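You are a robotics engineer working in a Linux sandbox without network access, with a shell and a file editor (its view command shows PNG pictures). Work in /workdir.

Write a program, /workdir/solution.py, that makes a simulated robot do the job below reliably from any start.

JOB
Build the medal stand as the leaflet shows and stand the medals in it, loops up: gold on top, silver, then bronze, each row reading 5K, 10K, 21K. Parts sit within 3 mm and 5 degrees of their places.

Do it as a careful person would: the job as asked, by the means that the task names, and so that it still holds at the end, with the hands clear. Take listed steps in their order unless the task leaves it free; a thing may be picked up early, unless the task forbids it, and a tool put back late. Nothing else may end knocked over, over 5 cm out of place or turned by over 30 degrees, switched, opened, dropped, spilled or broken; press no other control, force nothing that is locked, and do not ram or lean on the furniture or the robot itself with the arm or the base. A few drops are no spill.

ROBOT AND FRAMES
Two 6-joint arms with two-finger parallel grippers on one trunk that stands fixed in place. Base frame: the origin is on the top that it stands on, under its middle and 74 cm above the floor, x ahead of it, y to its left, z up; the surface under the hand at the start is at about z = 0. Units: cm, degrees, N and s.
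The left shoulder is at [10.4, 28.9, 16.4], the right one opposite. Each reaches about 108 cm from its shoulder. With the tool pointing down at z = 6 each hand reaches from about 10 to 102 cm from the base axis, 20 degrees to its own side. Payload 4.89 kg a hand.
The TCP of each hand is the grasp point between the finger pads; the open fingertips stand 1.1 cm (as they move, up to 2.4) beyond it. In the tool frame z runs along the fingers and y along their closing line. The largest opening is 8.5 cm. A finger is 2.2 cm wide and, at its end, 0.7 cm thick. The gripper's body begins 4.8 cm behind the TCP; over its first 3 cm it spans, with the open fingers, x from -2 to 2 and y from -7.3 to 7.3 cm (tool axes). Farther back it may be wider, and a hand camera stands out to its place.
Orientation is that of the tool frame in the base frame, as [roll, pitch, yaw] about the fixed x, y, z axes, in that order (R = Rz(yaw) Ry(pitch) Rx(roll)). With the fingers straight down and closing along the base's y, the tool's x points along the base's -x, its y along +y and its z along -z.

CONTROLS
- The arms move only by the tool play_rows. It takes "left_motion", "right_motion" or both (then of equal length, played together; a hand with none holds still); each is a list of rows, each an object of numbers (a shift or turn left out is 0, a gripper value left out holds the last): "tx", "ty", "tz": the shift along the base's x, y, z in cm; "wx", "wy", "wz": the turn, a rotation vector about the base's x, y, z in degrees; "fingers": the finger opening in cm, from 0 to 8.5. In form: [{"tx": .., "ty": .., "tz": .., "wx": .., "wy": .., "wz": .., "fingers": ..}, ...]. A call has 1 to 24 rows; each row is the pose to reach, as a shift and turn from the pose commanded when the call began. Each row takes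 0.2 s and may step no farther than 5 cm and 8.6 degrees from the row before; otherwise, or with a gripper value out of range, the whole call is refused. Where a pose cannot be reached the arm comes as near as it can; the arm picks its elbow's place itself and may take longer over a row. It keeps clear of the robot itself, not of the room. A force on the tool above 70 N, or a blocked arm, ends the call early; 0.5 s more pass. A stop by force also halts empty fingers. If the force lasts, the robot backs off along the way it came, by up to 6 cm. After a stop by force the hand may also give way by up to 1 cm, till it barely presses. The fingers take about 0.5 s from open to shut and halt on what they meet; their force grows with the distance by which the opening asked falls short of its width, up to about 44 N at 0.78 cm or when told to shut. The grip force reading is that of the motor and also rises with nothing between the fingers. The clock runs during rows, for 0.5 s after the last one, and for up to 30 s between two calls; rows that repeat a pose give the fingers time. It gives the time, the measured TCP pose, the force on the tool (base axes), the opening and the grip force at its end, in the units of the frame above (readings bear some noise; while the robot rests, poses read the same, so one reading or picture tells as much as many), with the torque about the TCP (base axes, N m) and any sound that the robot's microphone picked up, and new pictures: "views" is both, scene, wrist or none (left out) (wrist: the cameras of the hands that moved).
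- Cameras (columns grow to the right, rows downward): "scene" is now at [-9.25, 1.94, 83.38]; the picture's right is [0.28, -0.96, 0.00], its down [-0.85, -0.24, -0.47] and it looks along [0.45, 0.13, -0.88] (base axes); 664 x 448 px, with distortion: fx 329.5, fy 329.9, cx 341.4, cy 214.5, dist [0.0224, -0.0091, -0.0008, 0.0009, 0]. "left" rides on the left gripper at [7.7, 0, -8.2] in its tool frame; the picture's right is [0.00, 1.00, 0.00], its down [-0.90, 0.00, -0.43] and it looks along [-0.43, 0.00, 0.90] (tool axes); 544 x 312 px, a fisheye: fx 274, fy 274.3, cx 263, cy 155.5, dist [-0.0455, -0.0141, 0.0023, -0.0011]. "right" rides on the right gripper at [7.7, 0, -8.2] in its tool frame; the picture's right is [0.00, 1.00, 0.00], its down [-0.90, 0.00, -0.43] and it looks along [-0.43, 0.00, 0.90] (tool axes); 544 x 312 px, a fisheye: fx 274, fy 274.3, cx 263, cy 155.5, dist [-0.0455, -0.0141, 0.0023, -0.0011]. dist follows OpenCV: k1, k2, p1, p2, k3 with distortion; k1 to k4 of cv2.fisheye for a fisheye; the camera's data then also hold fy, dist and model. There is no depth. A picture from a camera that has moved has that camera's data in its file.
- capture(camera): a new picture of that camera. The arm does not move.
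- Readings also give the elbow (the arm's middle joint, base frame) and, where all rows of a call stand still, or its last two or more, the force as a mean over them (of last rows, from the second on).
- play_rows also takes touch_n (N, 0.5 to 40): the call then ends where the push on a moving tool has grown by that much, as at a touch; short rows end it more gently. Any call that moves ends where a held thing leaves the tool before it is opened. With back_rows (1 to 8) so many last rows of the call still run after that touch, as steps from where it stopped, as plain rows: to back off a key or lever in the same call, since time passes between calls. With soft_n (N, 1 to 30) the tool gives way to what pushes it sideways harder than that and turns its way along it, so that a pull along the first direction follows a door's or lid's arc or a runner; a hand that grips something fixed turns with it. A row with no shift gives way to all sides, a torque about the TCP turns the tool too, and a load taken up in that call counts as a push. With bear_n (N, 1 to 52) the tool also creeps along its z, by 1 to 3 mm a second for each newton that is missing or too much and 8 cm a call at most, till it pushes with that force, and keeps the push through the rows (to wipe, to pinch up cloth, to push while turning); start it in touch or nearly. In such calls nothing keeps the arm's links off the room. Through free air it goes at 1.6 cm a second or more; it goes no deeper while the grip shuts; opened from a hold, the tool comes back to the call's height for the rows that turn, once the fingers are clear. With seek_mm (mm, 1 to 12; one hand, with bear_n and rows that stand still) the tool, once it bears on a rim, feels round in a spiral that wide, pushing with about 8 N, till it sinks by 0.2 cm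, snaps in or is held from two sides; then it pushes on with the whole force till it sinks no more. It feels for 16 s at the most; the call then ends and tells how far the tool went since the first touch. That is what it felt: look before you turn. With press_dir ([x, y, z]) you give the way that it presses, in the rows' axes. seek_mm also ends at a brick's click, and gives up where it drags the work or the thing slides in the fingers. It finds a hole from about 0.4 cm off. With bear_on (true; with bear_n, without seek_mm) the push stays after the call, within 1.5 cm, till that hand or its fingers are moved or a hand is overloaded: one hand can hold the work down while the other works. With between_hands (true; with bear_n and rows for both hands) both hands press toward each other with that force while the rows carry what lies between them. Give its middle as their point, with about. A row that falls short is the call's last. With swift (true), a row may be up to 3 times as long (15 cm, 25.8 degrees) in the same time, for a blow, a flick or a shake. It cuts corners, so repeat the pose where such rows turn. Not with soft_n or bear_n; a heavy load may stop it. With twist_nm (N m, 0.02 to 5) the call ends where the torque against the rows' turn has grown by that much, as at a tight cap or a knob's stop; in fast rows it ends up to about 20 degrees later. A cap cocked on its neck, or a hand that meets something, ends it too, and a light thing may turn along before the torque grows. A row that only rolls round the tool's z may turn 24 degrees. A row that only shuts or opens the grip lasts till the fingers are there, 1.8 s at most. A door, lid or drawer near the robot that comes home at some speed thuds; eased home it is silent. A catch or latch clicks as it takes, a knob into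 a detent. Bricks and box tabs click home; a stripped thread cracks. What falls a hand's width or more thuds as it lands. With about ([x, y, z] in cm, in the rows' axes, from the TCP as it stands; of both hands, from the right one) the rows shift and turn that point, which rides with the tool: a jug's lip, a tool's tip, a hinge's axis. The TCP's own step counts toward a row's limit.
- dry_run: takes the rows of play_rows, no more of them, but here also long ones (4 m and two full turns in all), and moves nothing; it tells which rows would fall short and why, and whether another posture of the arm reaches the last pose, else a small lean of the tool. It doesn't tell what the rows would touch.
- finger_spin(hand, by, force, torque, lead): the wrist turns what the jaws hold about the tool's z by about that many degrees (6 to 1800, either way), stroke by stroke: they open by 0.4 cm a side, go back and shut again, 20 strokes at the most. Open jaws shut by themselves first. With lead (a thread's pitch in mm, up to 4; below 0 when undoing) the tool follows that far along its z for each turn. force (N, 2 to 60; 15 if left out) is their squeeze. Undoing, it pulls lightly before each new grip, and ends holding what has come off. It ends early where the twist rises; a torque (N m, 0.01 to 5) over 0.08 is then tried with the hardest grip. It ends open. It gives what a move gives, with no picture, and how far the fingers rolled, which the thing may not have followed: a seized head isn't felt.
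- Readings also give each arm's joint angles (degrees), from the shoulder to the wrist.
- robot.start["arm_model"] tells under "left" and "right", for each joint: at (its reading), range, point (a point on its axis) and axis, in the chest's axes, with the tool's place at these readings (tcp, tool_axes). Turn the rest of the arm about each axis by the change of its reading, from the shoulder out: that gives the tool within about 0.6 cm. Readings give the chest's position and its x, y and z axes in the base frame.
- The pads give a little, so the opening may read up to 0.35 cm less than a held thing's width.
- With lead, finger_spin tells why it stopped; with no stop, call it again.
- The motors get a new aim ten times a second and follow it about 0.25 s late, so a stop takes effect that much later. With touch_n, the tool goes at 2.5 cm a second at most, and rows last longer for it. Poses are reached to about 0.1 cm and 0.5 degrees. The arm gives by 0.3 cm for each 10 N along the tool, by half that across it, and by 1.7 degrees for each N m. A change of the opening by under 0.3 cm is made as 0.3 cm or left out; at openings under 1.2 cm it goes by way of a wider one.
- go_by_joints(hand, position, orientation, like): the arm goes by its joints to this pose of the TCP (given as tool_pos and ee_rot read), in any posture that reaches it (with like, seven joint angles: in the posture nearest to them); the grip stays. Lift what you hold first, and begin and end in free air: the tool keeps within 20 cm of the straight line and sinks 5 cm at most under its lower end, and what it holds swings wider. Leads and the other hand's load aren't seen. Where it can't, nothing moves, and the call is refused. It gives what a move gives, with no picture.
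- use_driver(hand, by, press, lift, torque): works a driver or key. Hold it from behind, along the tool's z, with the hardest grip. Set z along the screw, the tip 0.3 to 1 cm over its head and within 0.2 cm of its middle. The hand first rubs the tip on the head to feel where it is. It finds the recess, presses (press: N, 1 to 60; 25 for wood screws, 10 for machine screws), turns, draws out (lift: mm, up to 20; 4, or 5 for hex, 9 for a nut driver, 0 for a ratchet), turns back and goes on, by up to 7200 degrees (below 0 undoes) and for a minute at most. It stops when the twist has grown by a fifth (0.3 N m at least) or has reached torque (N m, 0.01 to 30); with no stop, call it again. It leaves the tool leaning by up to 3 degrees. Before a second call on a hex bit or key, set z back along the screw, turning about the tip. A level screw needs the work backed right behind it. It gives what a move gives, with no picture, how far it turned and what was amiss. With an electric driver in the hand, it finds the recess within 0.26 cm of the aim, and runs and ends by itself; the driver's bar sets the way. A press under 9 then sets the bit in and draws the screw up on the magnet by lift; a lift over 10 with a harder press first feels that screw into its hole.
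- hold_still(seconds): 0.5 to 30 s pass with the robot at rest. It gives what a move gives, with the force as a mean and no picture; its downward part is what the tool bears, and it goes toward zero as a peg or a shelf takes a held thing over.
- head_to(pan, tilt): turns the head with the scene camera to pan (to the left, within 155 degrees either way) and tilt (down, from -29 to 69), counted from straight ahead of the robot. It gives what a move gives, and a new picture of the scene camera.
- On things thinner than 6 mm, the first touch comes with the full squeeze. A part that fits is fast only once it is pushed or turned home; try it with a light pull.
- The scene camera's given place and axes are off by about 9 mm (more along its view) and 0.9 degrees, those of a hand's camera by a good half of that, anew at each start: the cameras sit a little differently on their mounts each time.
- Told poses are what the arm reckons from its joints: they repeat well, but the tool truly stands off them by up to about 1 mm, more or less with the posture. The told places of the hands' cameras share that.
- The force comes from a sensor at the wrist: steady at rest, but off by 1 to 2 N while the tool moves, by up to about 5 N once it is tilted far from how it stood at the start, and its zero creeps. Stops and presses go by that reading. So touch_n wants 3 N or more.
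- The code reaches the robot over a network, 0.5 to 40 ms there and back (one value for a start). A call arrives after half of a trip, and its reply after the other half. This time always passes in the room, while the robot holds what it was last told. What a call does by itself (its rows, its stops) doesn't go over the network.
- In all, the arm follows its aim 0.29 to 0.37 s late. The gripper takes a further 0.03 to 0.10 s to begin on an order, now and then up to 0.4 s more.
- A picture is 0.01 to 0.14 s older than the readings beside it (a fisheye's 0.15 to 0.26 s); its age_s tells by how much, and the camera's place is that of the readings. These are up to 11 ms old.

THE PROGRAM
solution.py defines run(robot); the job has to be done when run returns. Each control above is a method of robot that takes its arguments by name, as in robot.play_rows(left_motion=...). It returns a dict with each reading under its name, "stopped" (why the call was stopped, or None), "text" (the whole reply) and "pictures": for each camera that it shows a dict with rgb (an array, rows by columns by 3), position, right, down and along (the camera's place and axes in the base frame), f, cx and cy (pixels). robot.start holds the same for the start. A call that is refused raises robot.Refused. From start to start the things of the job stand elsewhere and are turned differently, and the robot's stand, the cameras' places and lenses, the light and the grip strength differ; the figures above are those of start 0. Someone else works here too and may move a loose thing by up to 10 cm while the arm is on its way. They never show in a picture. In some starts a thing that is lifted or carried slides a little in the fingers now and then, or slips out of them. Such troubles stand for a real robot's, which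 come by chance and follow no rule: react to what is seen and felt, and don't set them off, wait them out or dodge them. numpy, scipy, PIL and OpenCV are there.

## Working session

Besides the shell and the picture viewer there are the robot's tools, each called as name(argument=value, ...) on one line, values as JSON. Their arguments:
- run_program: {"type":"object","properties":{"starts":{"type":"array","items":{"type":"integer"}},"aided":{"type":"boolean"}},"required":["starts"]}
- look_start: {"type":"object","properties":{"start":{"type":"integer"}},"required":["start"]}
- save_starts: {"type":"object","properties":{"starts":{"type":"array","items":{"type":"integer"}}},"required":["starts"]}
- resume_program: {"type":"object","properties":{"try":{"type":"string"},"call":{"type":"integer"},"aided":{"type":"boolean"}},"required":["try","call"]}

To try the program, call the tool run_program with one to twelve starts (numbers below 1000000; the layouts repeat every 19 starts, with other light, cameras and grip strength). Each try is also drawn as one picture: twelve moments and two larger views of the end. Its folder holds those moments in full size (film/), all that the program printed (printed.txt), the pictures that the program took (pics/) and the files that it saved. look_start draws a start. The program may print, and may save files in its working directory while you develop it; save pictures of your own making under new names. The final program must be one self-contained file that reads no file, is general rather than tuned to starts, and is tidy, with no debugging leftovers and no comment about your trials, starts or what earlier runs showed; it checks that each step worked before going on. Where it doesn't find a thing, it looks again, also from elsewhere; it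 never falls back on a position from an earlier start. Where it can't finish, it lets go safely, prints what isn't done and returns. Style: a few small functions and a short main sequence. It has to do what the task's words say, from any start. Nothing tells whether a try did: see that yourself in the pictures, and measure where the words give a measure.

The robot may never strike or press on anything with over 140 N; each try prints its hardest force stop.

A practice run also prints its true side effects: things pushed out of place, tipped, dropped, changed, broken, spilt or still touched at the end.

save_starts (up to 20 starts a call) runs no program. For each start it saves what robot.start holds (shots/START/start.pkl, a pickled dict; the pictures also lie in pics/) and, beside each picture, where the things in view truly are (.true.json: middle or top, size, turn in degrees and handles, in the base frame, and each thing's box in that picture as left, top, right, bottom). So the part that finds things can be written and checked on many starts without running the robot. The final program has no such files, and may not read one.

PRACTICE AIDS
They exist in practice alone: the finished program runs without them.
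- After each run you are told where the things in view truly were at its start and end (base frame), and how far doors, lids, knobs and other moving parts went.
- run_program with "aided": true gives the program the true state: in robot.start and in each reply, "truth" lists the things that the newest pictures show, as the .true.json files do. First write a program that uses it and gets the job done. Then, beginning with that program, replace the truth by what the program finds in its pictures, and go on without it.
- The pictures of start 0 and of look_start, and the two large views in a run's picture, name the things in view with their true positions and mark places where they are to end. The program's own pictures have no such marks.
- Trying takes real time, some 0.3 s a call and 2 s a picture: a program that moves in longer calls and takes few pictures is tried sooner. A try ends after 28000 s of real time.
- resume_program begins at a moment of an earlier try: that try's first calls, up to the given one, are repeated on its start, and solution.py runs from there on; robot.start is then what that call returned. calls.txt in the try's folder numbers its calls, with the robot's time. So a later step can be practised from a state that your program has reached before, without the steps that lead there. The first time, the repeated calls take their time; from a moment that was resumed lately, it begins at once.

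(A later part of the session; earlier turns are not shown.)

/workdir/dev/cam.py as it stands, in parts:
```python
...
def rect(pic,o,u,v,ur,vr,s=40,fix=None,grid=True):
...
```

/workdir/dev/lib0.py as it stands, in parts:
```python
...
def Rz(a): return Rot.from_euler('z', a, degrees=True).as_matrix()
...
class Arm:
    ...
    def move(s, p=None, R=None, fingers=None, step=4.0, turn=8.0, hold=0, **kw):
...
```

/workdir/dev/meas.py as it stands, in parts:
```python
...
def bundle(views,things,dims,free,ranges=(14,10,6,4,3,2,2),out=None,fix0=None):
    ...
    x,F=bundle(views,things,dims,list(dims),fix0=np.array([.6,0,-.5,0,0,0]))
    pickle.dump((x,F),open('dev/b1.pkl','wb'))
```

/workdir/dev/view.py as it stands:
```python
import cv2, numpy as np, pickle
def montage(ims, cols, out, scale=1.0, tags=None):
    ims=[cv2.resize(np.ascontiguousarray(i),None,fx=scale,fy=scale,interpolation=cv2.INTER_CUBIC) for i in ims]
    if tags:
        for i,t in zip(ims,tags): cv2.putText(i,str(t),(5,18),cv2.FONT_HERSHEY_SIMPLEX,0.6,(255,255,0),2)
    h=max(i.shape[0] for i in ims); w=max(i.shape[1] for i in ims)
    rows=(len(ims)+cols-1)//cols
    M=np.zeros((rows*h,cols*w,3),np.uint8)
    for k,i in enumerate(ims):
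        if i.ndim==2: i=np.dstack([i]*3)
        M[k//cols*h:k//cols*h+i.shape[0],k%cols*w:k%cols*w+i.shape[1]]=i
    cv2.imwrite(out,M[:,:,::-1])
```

View /workdir/pics/a.png

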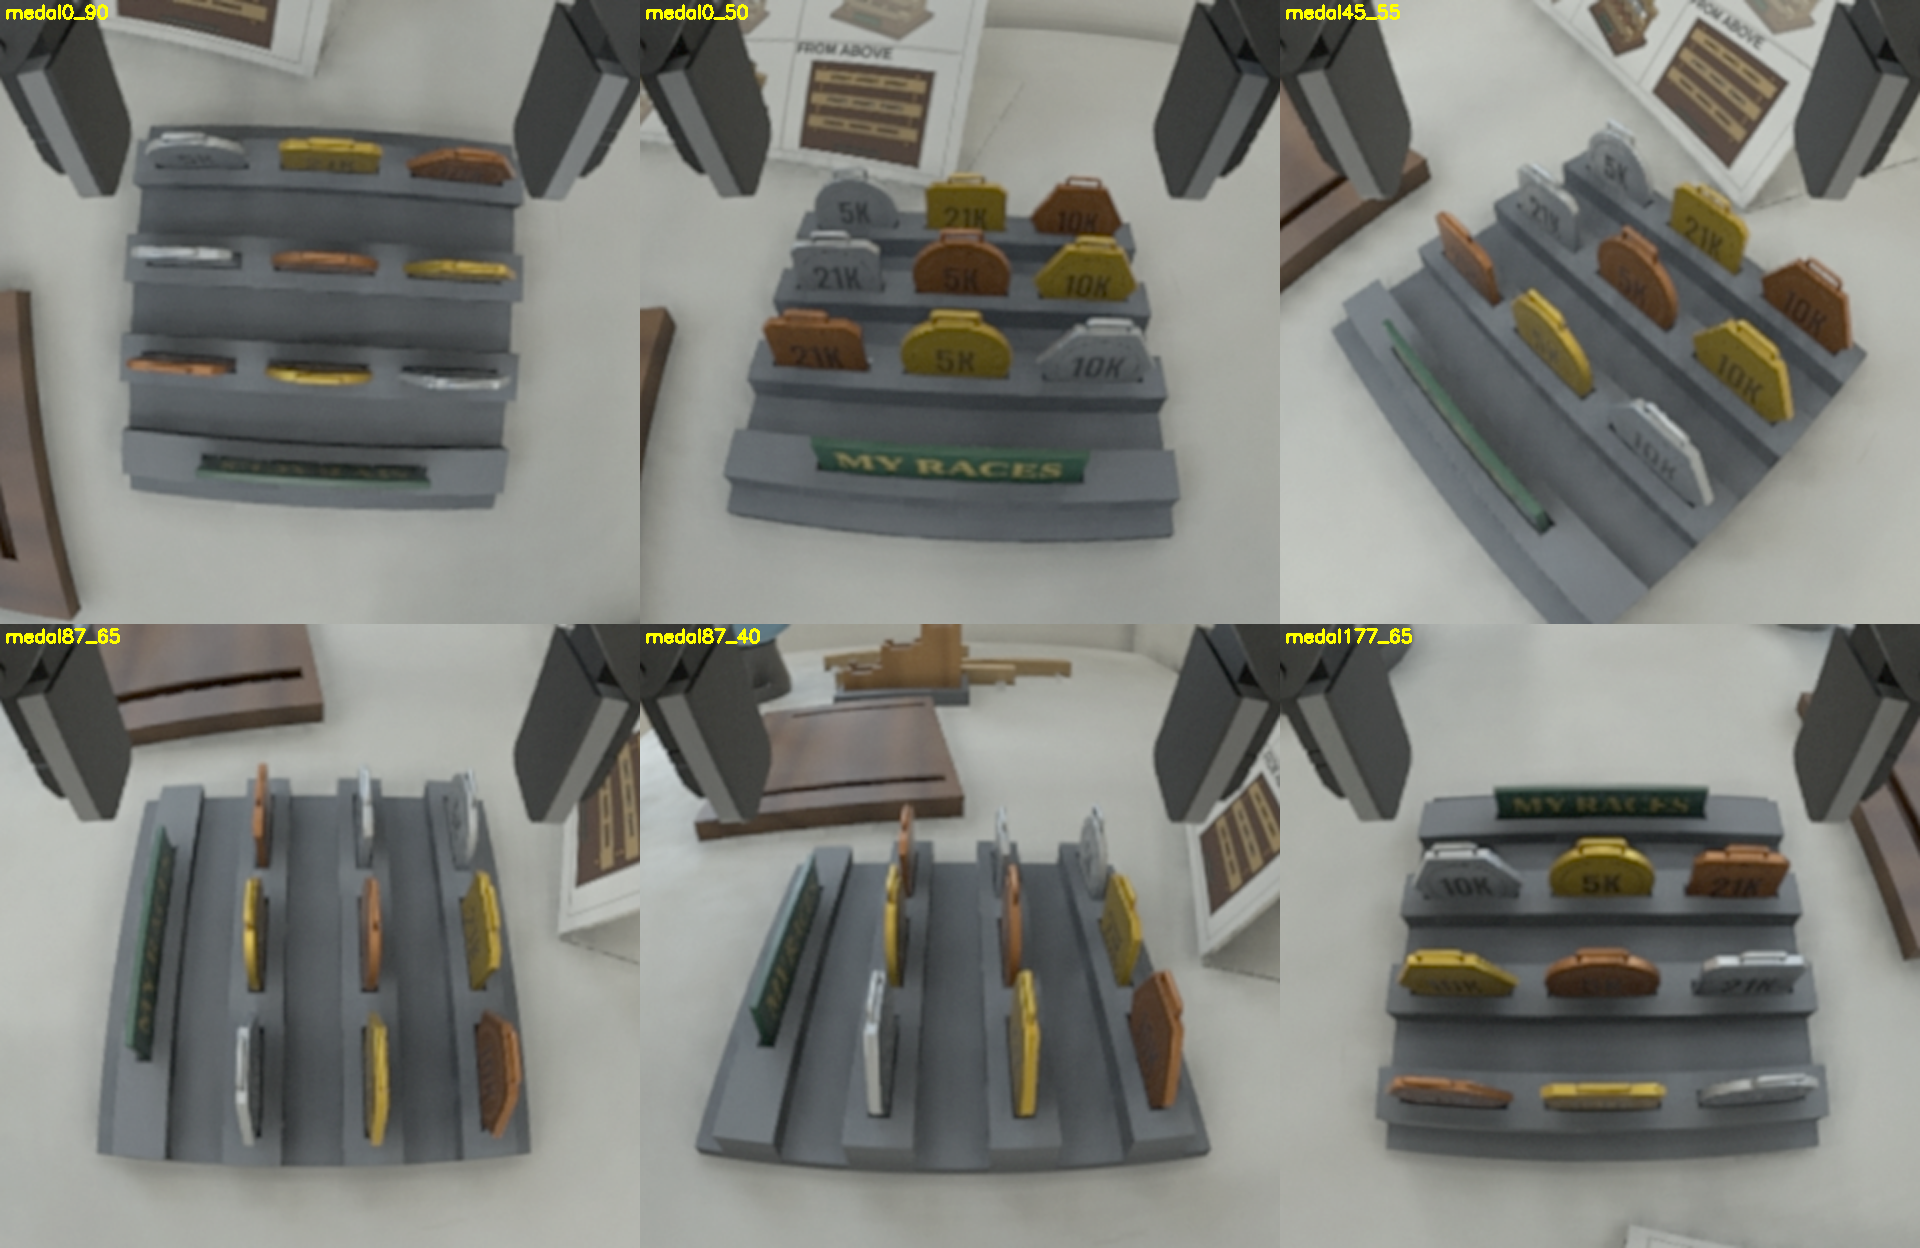

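View /workdir/pics/b.png

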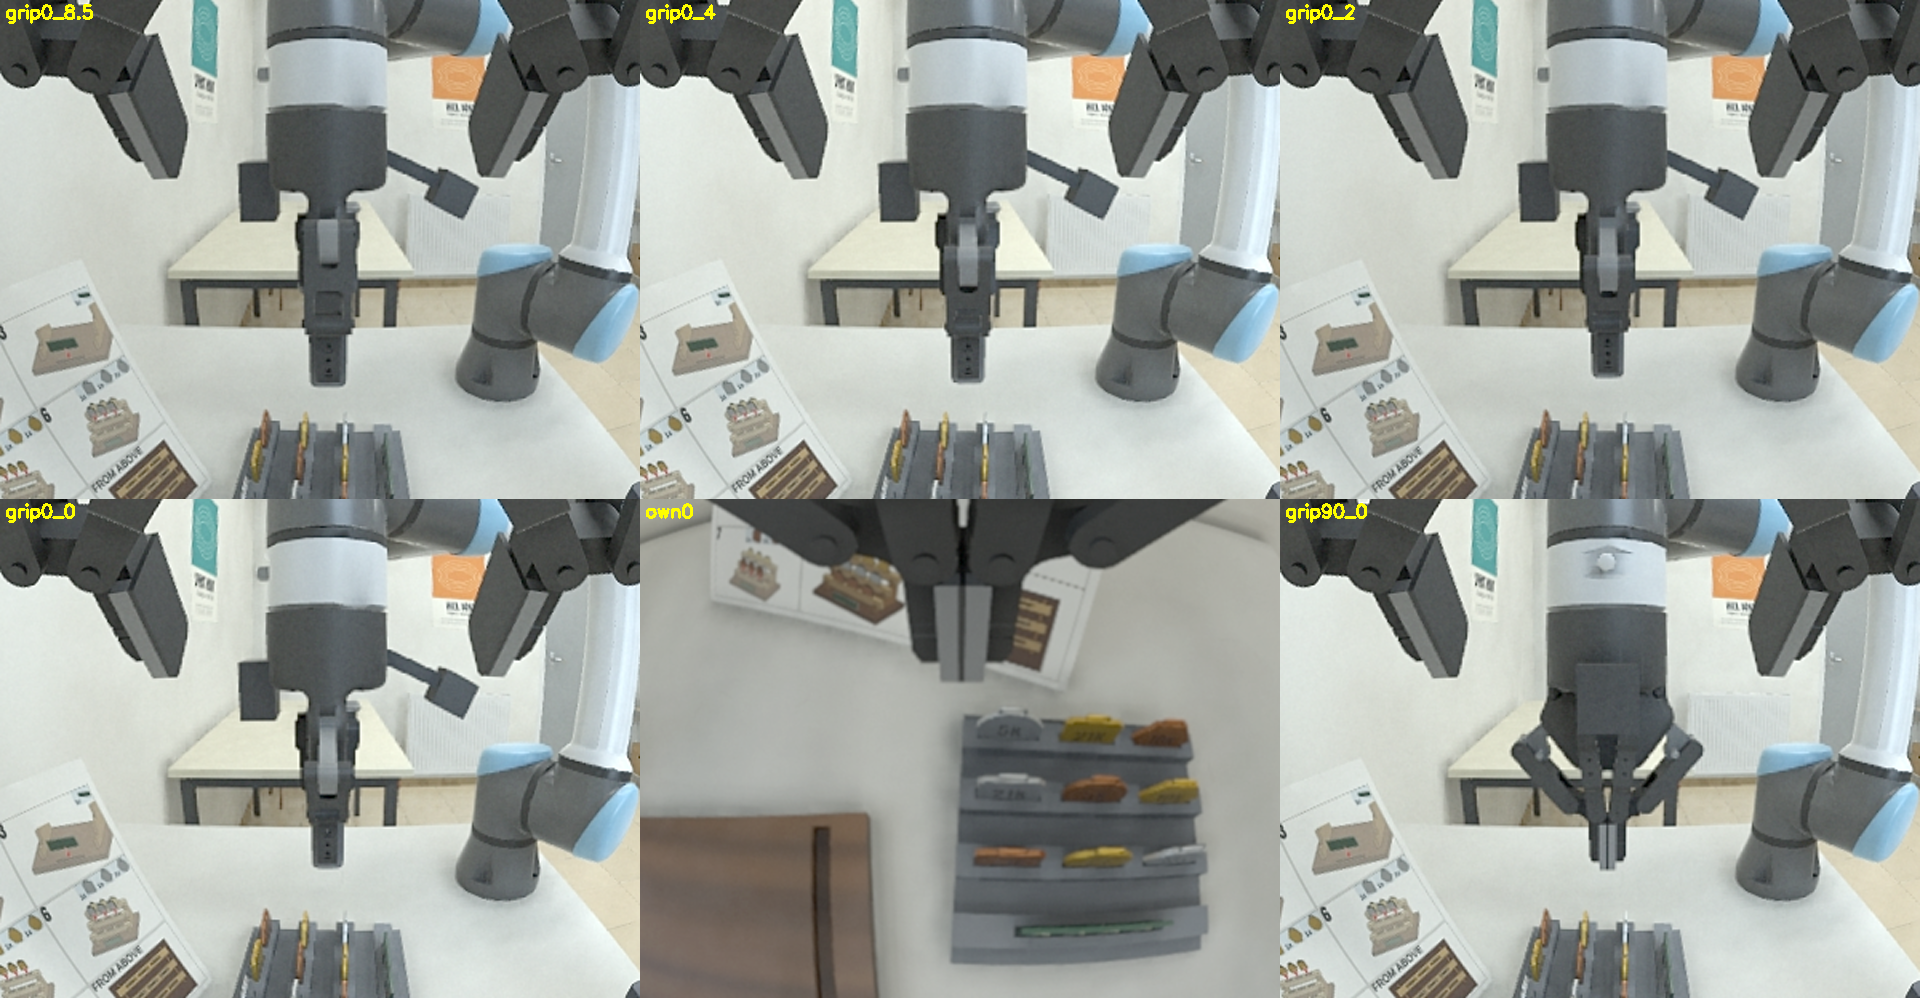

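```bash
cd /workdir; cat > dev/meas2.py <<'EOF'
import sys; sys.path.insert(0,'dev')
from meas import *
log=pickle.load(open('runs/004_start2/log.pkl','rb'))
dims=dict(sx=11,sy=1.5,sw=1.35,sl=15.1,ty=-8.5,tl=11.15,tw=.55)
x,F=bundle(log[16:20]+[log[i] for i in (4,5,10,11,15)],[(base,[25.8,10.5,-85])],dims,list(dims),ranges=(20,14,10,6,4,3,2,2))
fix=x[:6]
D={l['tag']:l for l in log[:16]}
R=Rz(-93); o=np.array([38.0,-20,0])
ims=[rect(log[2]['pic'],o-R[:,1]*5.2,R[:,0],R[:,2],(-11,11),(0,7),80,fix),
     rect(log[8]['pic'],o-R[:,1]*-5.2+R[:,1]*-5,R[:,0],R[:,2],(-11,11),(0,7),80,fix)]
montage(ims,1,'pics/a.png')
ims=[rect(log[6]['pic'],o+R[:,0]*10,R[:,1],R[:,2],(-14,8),(-1,4),80,fix)]
ims+=[rect(log[14]['pic'],o-R[:,0]*10,R[:,1],R[:,2],(-14,8),(-1,4),80,fix)]
montage(ims,1,'pics/b.png')
pickle.dump(fix,open('dev/fix2.pkl','wb'))
EOF
python3 dev/meas2.py
```

```text
20 845 0.315
14 825 0.25
10 832 0.197
6 830 0.115
4 829 0.119
3 829 0.116
2 829 0.118
2 829 0.117
fix [ 0.075 -0.25   0.826 -0.236 -0.28  -0.122] z -0.11788328209753887
[[ 25.771  10.48  -85.372]]
{'sx': 10.953, 'sy': 1.475, 'sw': 1.344, 'sl': 15.088, 'ty': -8.52, 'tl': 11.087, 'tw': 0.61}
view rms [0.003 0.002 0.002 0.001 0.002 0.   ]
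```

View /workdir/pics/a.png

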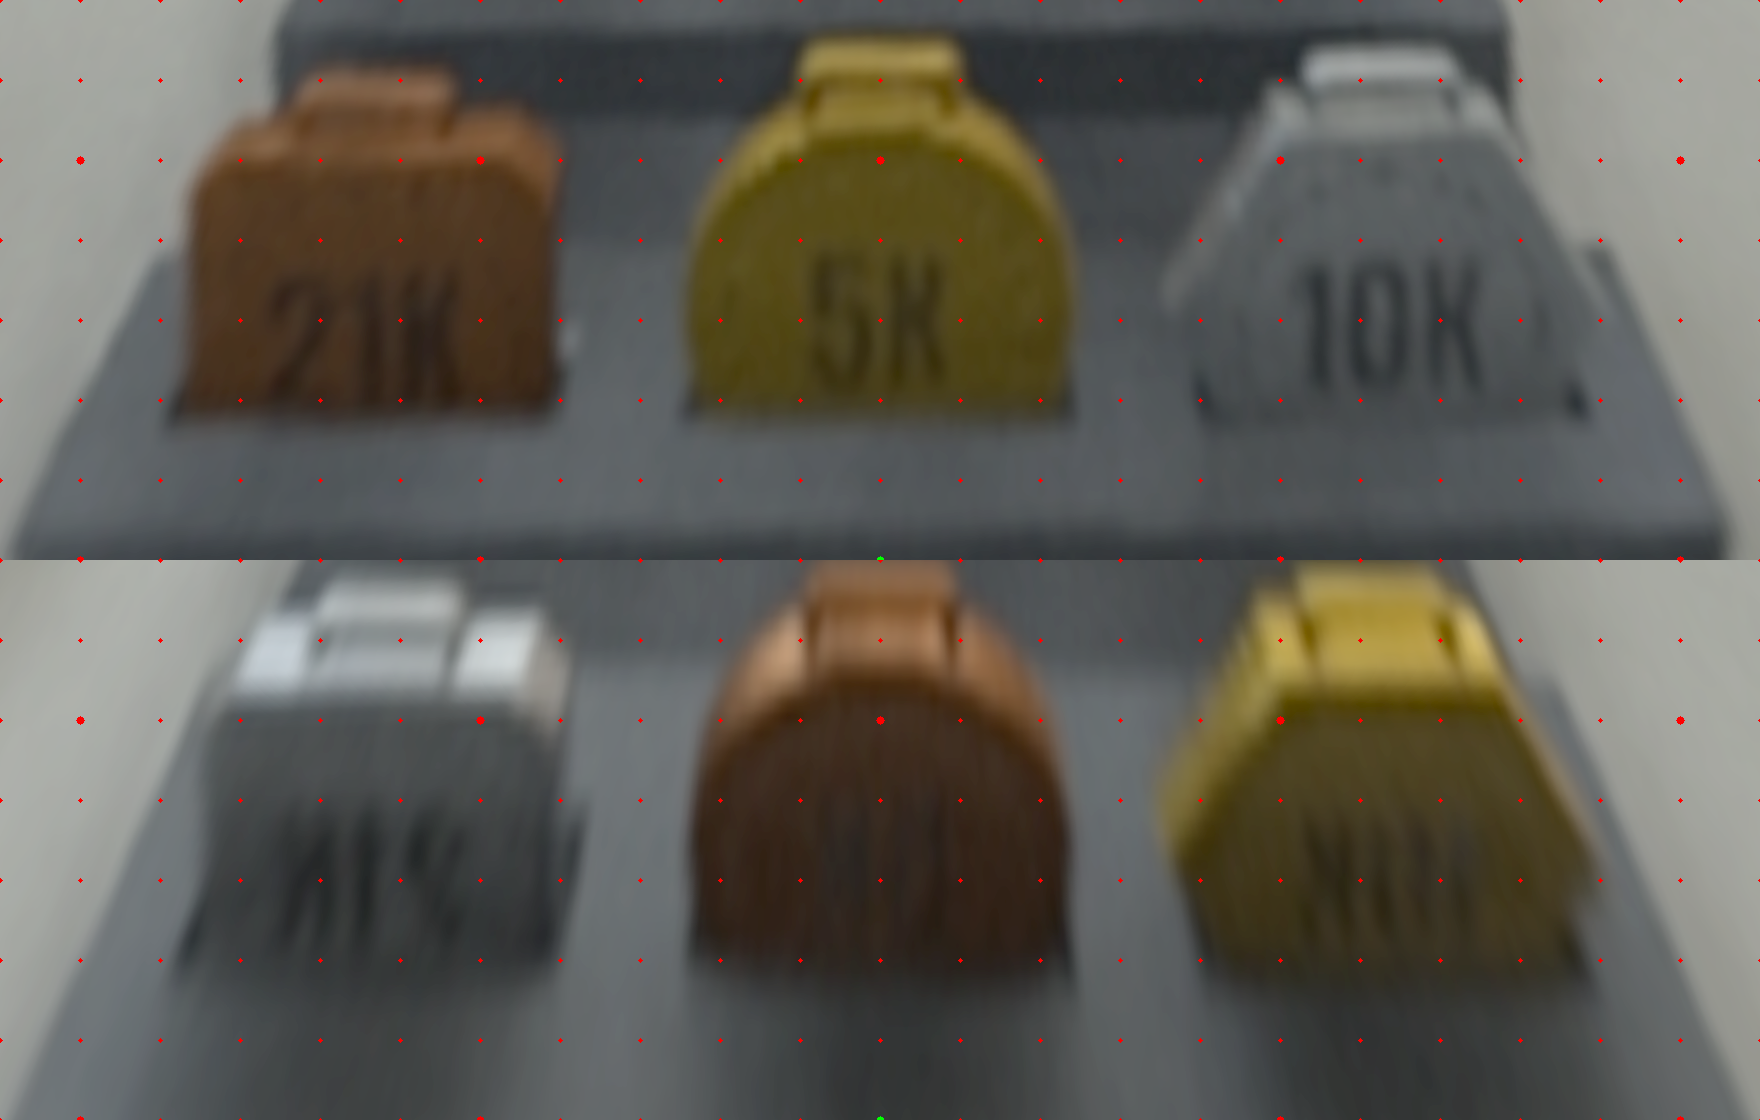

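View /workdir/pics/b.png

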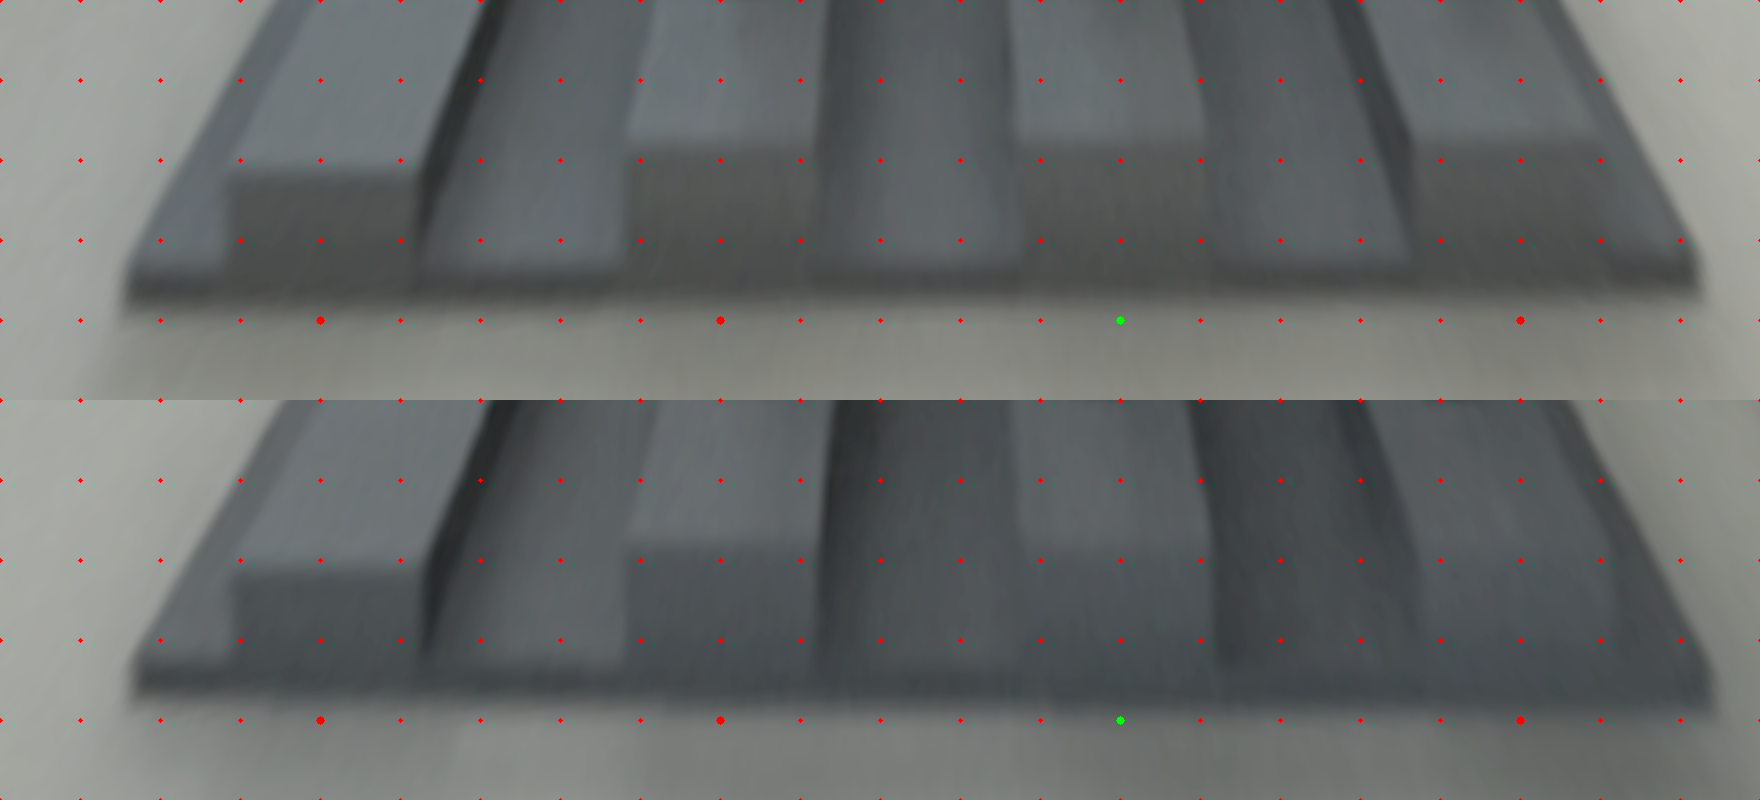

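```bash
cd /workdir; cat > dev/kin.py <<'EOF'
import numpy as np
from scipy.spatial.transform import Rotation
X, Y, Z = np.eye(3)
def turn(axis, deg): return Rotation.from_rotvec(np.multiply(axis, deg), degrees=True).as_matrix()
def pose(p=(0, 0, 0), R=np.eye(3)):
    T = np.eye(4); T[:3, :3], T[:3, 3] = R, p
    return T
DOWN = np.diag([-1., 1., -1.])
UPPER, FORE, SIDEWAYS, WRIST, TOOL = 42.5, 39.2, 13.4, 10.0, 24.2
class Kin:
    def __init__(self, name):
        self.sign = 1 if name == 'right' else -1
        self.foot = np.array([6., -42. * self.sign, 16.4])
    def joints(self, T):
        w = T[:3, 3] - TOOL * T[:3, 2] - self.foot
        if np.hypot(*w[:2]) < SIDEWAYS + .5: return None
        heading = np.arctan2(w[1], w[0]) - self.sign * np.arcsin(SIDEWAYS / np.hypot(*w[:2]))
        out = np.array([np.cos(heading), np.sin(heading), 0]); left = np.cross(Z, out)
        link = np.cross(T[:3, 2], left); link /= np.linalg.norm(link)
        r, h = (w - WRIST * link) @ out, (w - WRIST * link)[2]
        c = (r * r + h * h - UPPER ** 2 - FORE ** 2) / (2 * UPPER * FORE)
        if abs(c) > 1: return None
        elbow = np.arccos(c)
        lean = np.arctan2(r, h) - np.arctan2(FORE * np.sin(elbow), UPPER + FORE * c)
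        return np.degrees([heading, lean, elbow, np.arcsin(link[2]), np.arcsin(T[:3, 2] @ left), np.arctan2(T[:3, 1] @ link, -T[:3, 0] @ link) * -1])
    def skeleton(self, q):
        heading, lean, elbow = np.radians(q[:3])
        out = np.array([np.cos(heading), np.sin(heading), 0]); left = np.cross(Z, out); inward = self.sign * left
        shoulder = self.foot + 13.8 * inward
        e1 = shoulder + UPPER * (np.sin(lean) * out + np.cos(lean) * Z)
        e2 = e1 - 13.1 * inward
        w0 = e2 + FORE * (np.sin(lean + elbow) * out + np.cos(lean + elbow) * Z)
        w1 = w0 + 12.7 * inward
        R = turn(Z, q[0]) @ turn(Y, -q[3]) @ turn(X, q[4]) @ turn(Z, q[5]) @ DOWN
        w2 = w1 + WRIST * turn(left, -q[3]) @ out
        return np.array([self.foot, shoulder, e1, e2, w0, w1, w2]), pose(w2 + TOOL * R[:, 2], R)
EOF
python3 - <<'EOF'
import sys,pickle; sys.path.insert(0,'dev')
from kin import *
np.set_printoptions(precision=1,suppress=True)
for f in ('runs/003_start15/log.pkl','runs/004_start2/log.pkl'):
  for l in pickle.load(open(f,'rb'))[::6]:
    k=Kin(l['hand']); T=pose(*l['pose']); q=k.joints(T)
    print(l['hand'],q,l['joints'],np.abs(k.skeleton(q)[1]-T).max().round(4))
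EOF
cat > dev/e3.py <<'EOF'

def rows_of(T0, Ts):
    rows = []; prev = np.zeros(3)
    for T in Ts:
        w = Rotation.from_matrix(T[:3, :3] @ T0[:3, :3].T).as_rotvec(degrees=True)
        rows.append(dict(zip(('tx', 'ty', 'tz', 'wx', 'wy', 'wz'), map(float, np.r_[T[:3, 3] - T0[:3, 3], w]))))
    return rows

def run(robot):
    rng = np.random.default_rng(0)
    L, Rr = Arm(robot, 'left'), Arm(robot, 'right')
    L.move(L.p + [0, 0, 10]); Rr.move(Rr.p + [0, 0, 10])
    L.move([45, 35, 40]); Rr.move([35, -65, 40]); Rr.move([10, -75, 45], Rz(-60) @ DOWN)
    k = Kin('left'); T0 = pose(L.p, L.R); q0 = k.joints(T0)
    data = []
    while len(data) < 2600:
        if len(data) < 1900:
            a, r = np.radians(rng.uniform(-90, 70)), rng.uniform(12, 33)
            p = np.array([6 + r * np.cos(a), 42 + r * np.sin(a), 1])
        else:
            p = np.array([rng.uniform(2, 18), rng.uniform(-22, 22), 2])
        R = turn(Z, rng.uniform(-180, 180)) @ turn(Y, rng.uniform(-40, 40) * (rng.random() < .7)) @ DOWN
        Ts = [pose(p + Z * h, R) for h in np.arange(42, -1, -3.)]
        qs = [k.joints(T) for T in Ts]
        if any(q is None or abs(q[5]) > 170 for q in qs): continue
        qs = [q0 + (qs[0] - q0) * t for t in np.arange(1, 9) / 9] + qs
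        Ts = [k.skeleton(q)[1] for q in qs]
        data.append((qs, robot.dry_run(left_motion=rows_of(T0, Ts))['text']))
    pickle.dump(data, open('dry.pkl', 'wb'))
EOF
cat dev/lib0.py dev/kin.py dev/e3.py > solution.py
```

```text
left [-56.9  18.5  86.2  15.2  25.6  57.5] [56.9, 18.5, 0.0, 86.2, 119.9, 115.6, 57.6] 0.0
left [-53.6  44.6  55.9  13.8  20.7  55.1] [53.6, 44.6, 0.0, 56.0, 114.4, 110.7, 55.1] 0.0
left [-37.1  -7.6 125.2  16.1 -19.9 130. ] [37.1, -7.6, 0.0, 125.2, 133.7, 70.1, 129.9] 0.0
left [-47.5 -18.1 126.8  -0.4  14.6  92.4] [47.5, -18.0, 0.0, 126.7, 108.2, 104.5, 92.4] 0.0
left [  42.2  -17.4  136.2  -17.1  -18.3 -134.8] [-42.2, -17.5, 0.0, 136.2, 101.7, 71.7, -134.8] 0.0
right [-29.  -60.6 142.8  -0.3  -0.1  28.9] [-29.0, -60.6, 0.0, 142.8, 81.9, 90.1, -29.0] 0.0
right [ 10.9   1.9 109.8 -24.8   4.8  -9.7] [10.9, 1.9, 0.0, 109.8, 87.0, 85.2, 9.8] 0.0
right [-20.9 -28.4 141.8  -8.   23.4 109.6] [-20.9, -28.3, 0.0, 141.7, 105.4, 66.7, -109.7] 0.0
right [ 24.6 -15.6 130.3   1.7  -4.4 -69.5] [24.6, -15.6, 0.0, 130.3, 116.4, 94.4, 69.5] 0.0
right [ 49.5   0.  112.3   3.4   3.1  40.4] [49.5, 0.0, 0.0, 112.4, 115.8, 86.9, -40.4] 0.0
left [ -8.4 -24.5 117.6   9.4 -48.6 -77.6] [8.4, -24.5, 0.0, 117.6, 102.5, 41.4, -77.6] 0.0
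left [ -8.4 -24.5 117.6   9.4 -48.6 -77.6] [8.4, -24.5, 0.0, 117.6, 102.5, 41.4, -77.6] 0.0
```

run_program(starts=[2])

```text
start 2: the program ran to its end; ended at 68 s after 2605 calls; force stops 0; side effects: none; picture: runs/005_start2/film.png
truly, at the start (base frame, cm): medal stand base middle [25.8, 10.5, 1.0], turned -85.0 degrees; stepped side middle [31.0, 35.8, 6.1], turned -91.0 degrees; stepped side middle [30.9, 30.8, 6.1], turned -91.0 degrees; slotted rail middle [33.7, 41.4, 1.4], turned 0.0 degrees; slotted rail middle [44.0, 47.8, 1.4], turned 8.0 degrees; slotted rail middle [28.5, 60.3, 1.4], turned -168.0 degrees; title plate middle [28.0, -19.5, 2.3], turned -93.0 degrees; round bronze medal middle [38.0, -20.0, 3.5], turned -93.0 degrees; six sided bronze medal middle [42.7, -26.6, 3.4], turned -93.0 degrees; square bronze medal middle [33.3, -13.3, 3.3], turned -93.0 degrees; round silver medal middle [43.3, -13.8, 3.5], turned -93.0 degrees; six sided silver medal middle [32.7, -26.1, 3.4], turned -93.0 degrees; square silver medal middle [38.3, -13.6, 3.3], turned -93.0 degrees; round gold medal middle [33.0, -19.7, 3.5], turned -93.0 degrees; six sided gold medal middle [37.7, -26.4, 3.4], turned -93.0 degrees; square gold medal middle [43.0, -20.2, 3.3], turned -93.0 degrees
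truly, at the end (base frame, cm): medal stand base middle [25.8, 10.5, 1.0], turned -85.0 degrees; stepped side middle [31.0, 35.8, 6.1], turned -91.0 degrees; stepped side middle [30.9, 30.8, 6.1], turned -91.0 degrees; slotted rail middle [33.7, 41.4, 1.4], turned 0.0 degrees; slotted rail middle [44.0, 47.8, 1.4], turned 8.0 degrees; slotted rail middle [28.5, 60.3, 1.4], turned -168.0 degrees; title plate middle [28.0, -19.5, 2.3], turned -93.0 degrees; round bronze medal middle [38.0, -20.0, 3.5], turned -93.0 degrees; six sided bronze medal middle [42.7, -26.6, 3.4], turned -93.0 degrees; square bronze medal middle [33.3, -13.3, 3.3], turned -93.0 degrees; round silver medal middle [43.3, -13.8, 3.5], turned -93.0 degrees; six sided silver medal middle [32.7, -26.1, 3.4], turned -93.0 degrees; square silver medal middle [38.3, -13.6, 3.3], turned -93.0 degrees; round gold medal middle [33.0, -19.7, 3.5], turned -93.0 degrees; six sided gold medal middle [37.7, -26.4, 3.4], turned -93.0 degrees; square gold medal middle [43.0, -20.2, 3.3], turned -93.0 degrees
```

```bash
cd /workdir; cat > dev/an_dry.py <<'EOF'
import sys,pickle,re,collections; sys.path.insert(0,'dev')
from kin import *
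import cv2
data=pickle.load(open('runs/005_start2/dry.pkl','rb'))
k=Kin('left'); C=collections.Counter(); ok=[];bad=[]
for n,(qs,t) in enumerate(data):
    m=re.search(r'\(row (\d+): ([^;]*);',t)
    C[(n<1900,m.group(2) if m else t)]+=1
    f=int(m.group(1))-1 if m else len(qs)
    if f<9: C['early']+=1; continue
    ok+=[(n,q) for q in qs[max(8,f-3):f]]
    if m: bad.append((n,qs[f],m.group(2)))
print(C)
pickle.dump((ok,bad),open('dev/dry2.pkl','wb'))
im=np.full((900,1700,3),255,np.uint8)
def pt(q):
    S,T=k.skeleton(q); out=turn(Z,q[0])@X
    w=S[5]-k.foot; t=T[:3,3]-k.foot
    return (int(200+14*(w@out)),int(750-14*w[2])),(int(1000+14*(t@out)),int(600-14*t[2]))
for n,q in ok:
    if n<1900:
        for p in pt(q): cv2.circle(im,p,2,(0,160,0),-1)
for n,q,w in bad:
    if n<1900:
        for p in pt(q): cv2.circle(im,p,2,(0,0,255) if 'body' in w else (255,0,0),-1)
for x0,y0 in ((200,750),(1000,600)):
  for i in range(-10,45,10):
    cv2.line(im,(x0+14*i,0),(x0+14*i,900),(200,200,200)); cv2.putText(im,str(i),(x0+14*i,20),0,.5,(0,0,0))
    cv2.line(im,(x0-140,y0-14*i),(x0+600,y0-14*i),(200,200,200)); cv2.putText(im,str(i),(x0-170,y0-14*i),0,.5,(0,0,0))
cv2.imwrite('pics/a.png',im)
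EOF
python3 dev/an_dry.py
```

```text
Counter({(True, "the arm would meet the robot's body"): 948, (True, 'every row is in reach'): 750, 'early': 441, (False, 'every row is in reach'): 288, (True, 'joint 6 at its end (1 is at the shoulder)'): 201, (False, "the arm would meet the robot's body"): 186, (False, 'the arm would meet the other arm'): 132, (False, 'joint 6 at its end (1 is at the shoulder)'): 94, (True, "the arm can't take that pose from this posture"): 1})
```

View /workdir/pics/a.png

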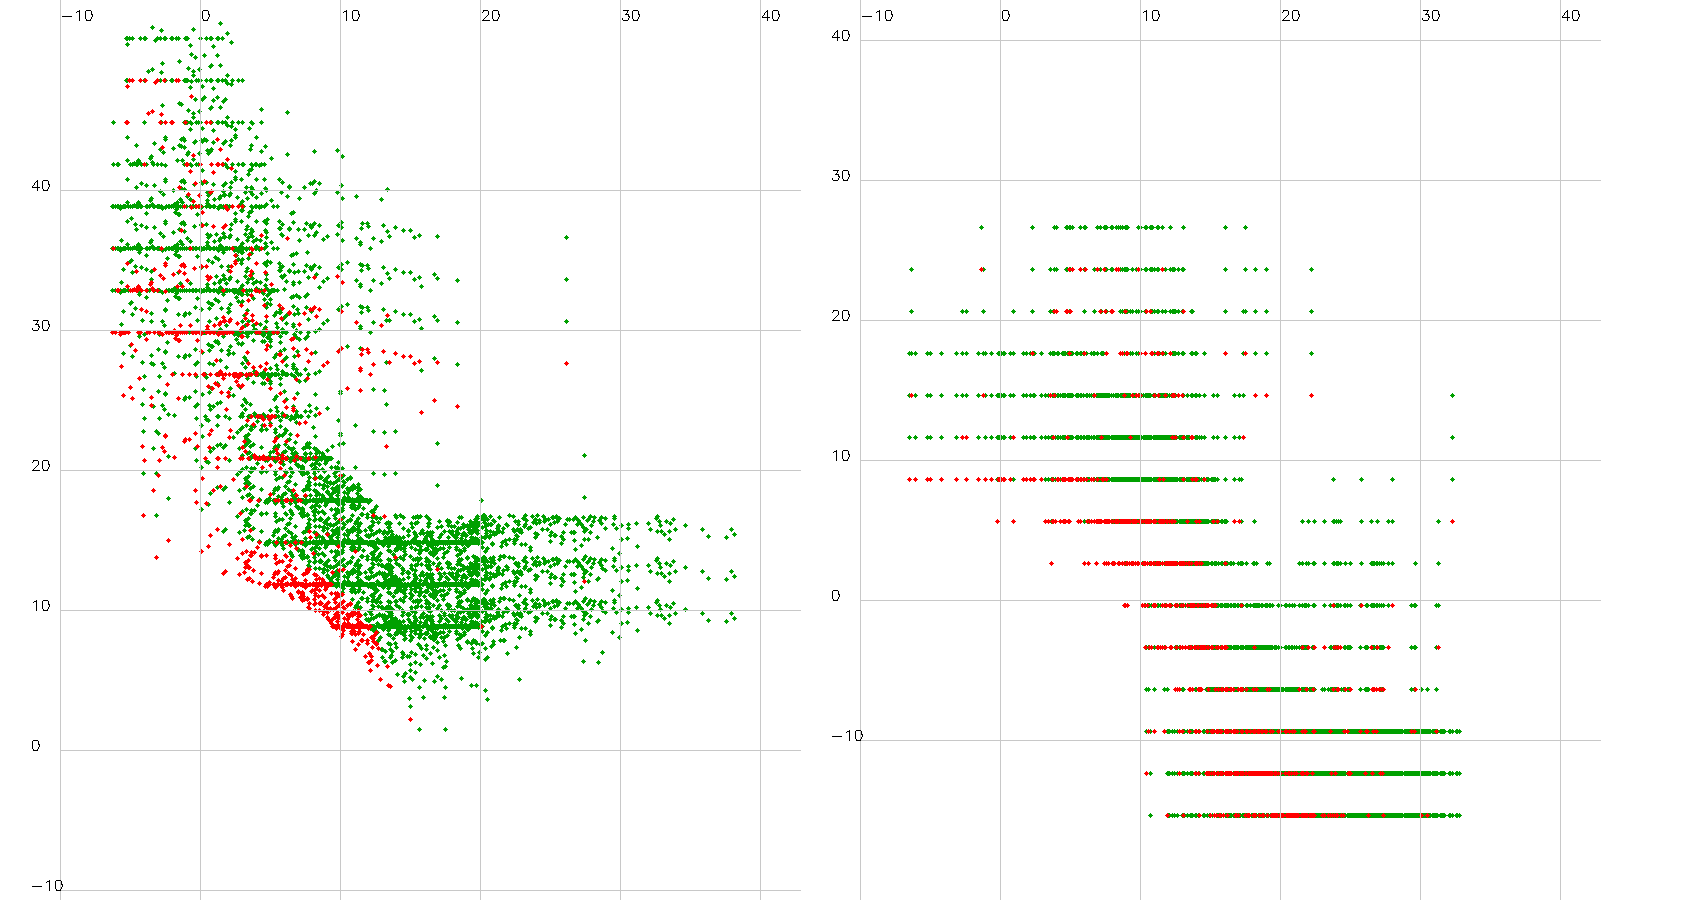

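```bash
cd /workdir; cat > dev/an_dry2.py <<'EOF'
import sys,pickle; sys.path.insert(0,'dev')
from kin import *
from scipy.optimize import minimize
ok,bad=pickle.load(open('dev/dry2.pkl','rb')); k=Kin('left')
bad=[(n,q) for n,q,w in bad if 'body' in w]
def prep(L):
    S=[];T=[]
    for n,q in L:
        s,t=k.skeleton(q); S.append(s);T.append(t)
    return np.array(S),np.array(T),np.array([n for n,q in L]),np.array([q for n,q in L])
A=prep(ok);B=prep(bad)
HAND=np.array([[0,4.6,0,1.3],[0,-4.6,0,1.3],[0,6,-3.5,1.8],[0,-6,-3.5,1.8],[0,5.2,-7,1.8],[0,-5.2,-7,1.8],[0,0,-9,3.8],[0,0,-13,3.8],[0,0,-18,4],[0,0,-24,4.2],[0,0,-28,4.2],[8,0,-9,2.4]])
def segd(P,a,b):
    d=b-a; t=np.clip(((P-a[:,None])*d[:,None]).sum(-1)/(d*d).sum(-1)[:,None],0,1)
    return np.linalg.norm(P-a[:,None]-t[...,None]*d[:,None],axis=-1)
def parts(D):
    S,T,n,q=D
    P=np.einsum('nij,kj->nki',T[:,:3,:3],HAND[:,:3])+T[:,None,:3,3]
    P=np.concatenate([P,S[:,5:6]],1); r=np.r_[HAND[:,3],4.2]
    inward=(S[:,1]-S[:,0])/13.8
    one=np.ones((len(S),1))
    return dict(sh=segd(P,S[:,0],S[:,0]+15.8*inward)-r-6, up=segd(P,S[:,1],S[:,2])-r-5, col=segd(P,S[:,0]-Z*16,S[:,0])-r-6, fore=(segd(P,S[:,3],S[:,4])-r-3.8)[:,:12],
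      mast=segd(P,one*[0,0,0],one*[0,0,12])-r-4.5, pole=segd(P,one*[0,0,12],one*[-9,0,75])-r-2),P,r
(a,Pa,r),(b,Pb,_)=parts(A),parts(B)
np.set_printoptions(precision=1,suppress=True,linewidth=200)
for key in a: print(key,'min over ok',a[key].min(0))
print('elbow ok max',A[3][:,2].max())
mb=np.min([b[key].min(1) for key in ('sh','up','col','fore')],0); 
rest=(mb>1.5)&(B[3][:,2]<157)
print(len(mb),rest.sum())
ma=np.min([a[key].min(1) for key in ('sh','up','col','fore')],0)
print(np.histogram(mb[(B[3][:,2]<157)&(B[2]<1900)],[-9,-2,-1,0,.5,1,1.5,2,3,50])[0],np.histogram(ma,[-9,-2,-1,0,.5,1,1.5,2,3,50])[0])
import cv2
im=np.full((900,1800,3),255,np.uint8)
def draw(P,rr,c):
    cv2.circle(im,(int(450+20*P[0]),int(450-20*P[1])),2,c,-1); cv2.circle(im,(int(1300+20*P[0]),int(880-20*P[2])),2,c,-1) if abs(P[1])<4 else 0
for P in Pa[A[2]>=1900]:
    for j in range(12): 
        if r[j]<2.5: draw(P[j],r[j],(0,170,0))
for P,m in zip(Pb[rest],np.minimum(b['mast'],b['pole'])[rest]): draw(P[m.argmin()],0,(0,0,255))
for i in range(-10,25,5):
    cv2.line(im,(450+20*i,0),(450+20*i,900),(200,200,200));cv2.line(im,(1300+20*i,0),(1300+20*i,900),(200,200,200));cv2.line(im,(0,450-20*i),(900,450-20*i),(200,200,200)); cv2.line(im,(1000,880-20*(i+10)),(1800,880-20*(i+10)),(200,200,200))
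    cv2.putText(im,str(i),(450+20*i,20),0,.5,(0,0,0));cv2.putText(im,str(i),(1300+20*i,20),0,.5,(0,0,0));cv2.putText(im,str(i+10),(1000,880-20*(i+10)),0,.5,(0,0,0))
cv2.imwrite('pics/a.png',im)
print(np.histogram(np.minimum(b['mast'],b['pole'])[rest].min(1),[-9,-2,-1,0,.5,1,1.5,2,3,5,50])[0])
from cam import rect
from view import *
log=pickle.load(open('runs/003_start15/log.pkl','rb'));x,F=pickle.load(open('dev/b1.pkl','rb'))
montage([rect(log[i]['pic'],[0,0,0],X,Z,(-10,12),(0,25),25,x[:6]) for i in (13,22,23)],3,'pics/b.png')
EOF
python3 dev/an_dry2.py
```

```text
sh min over ok [ 1.1  0.8  0.9  0.6  2.2  0.9  2.8  3.8  6.2  9.9 12.7  0.5  4.4]
up min over ok [ 0.6  0.2  2.7  2.8  4.5  3.5  4.7  5.5  7.5 10.9 11.8  1.9  4.3]
col min over ok [ 2.9  2.5  2.8  2.9  4.2  4.   7.1  8.5 10.8 14.1 15.3  3.2  9.6]
fore min over ok [14.2 14.2 10.2 10.2  8.   8.   8.1  6.8  6.3  7.3  6.   4.4]
mast min over ok [-2.2 -2.2 -3.2 -2.9 -1.5 -1.9 -1.  -2.1 -1.4  1.9  3.9 -3.7  1. ]
pole min over ok [-1.6 -2.  -2.9 -3.3 -1.9 -2.3 -1.3 -2.1 -3.  -2.8 -4.5 -3.3 -4.3]
elbow ok max 159.90822526836592
1112 354
[  1  15  54  54  67  81  82  49 100] [   0    0    0    2    9   37   75  324 5977]
[ 66  36  14   4   1   0   0   0   0 230]
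```

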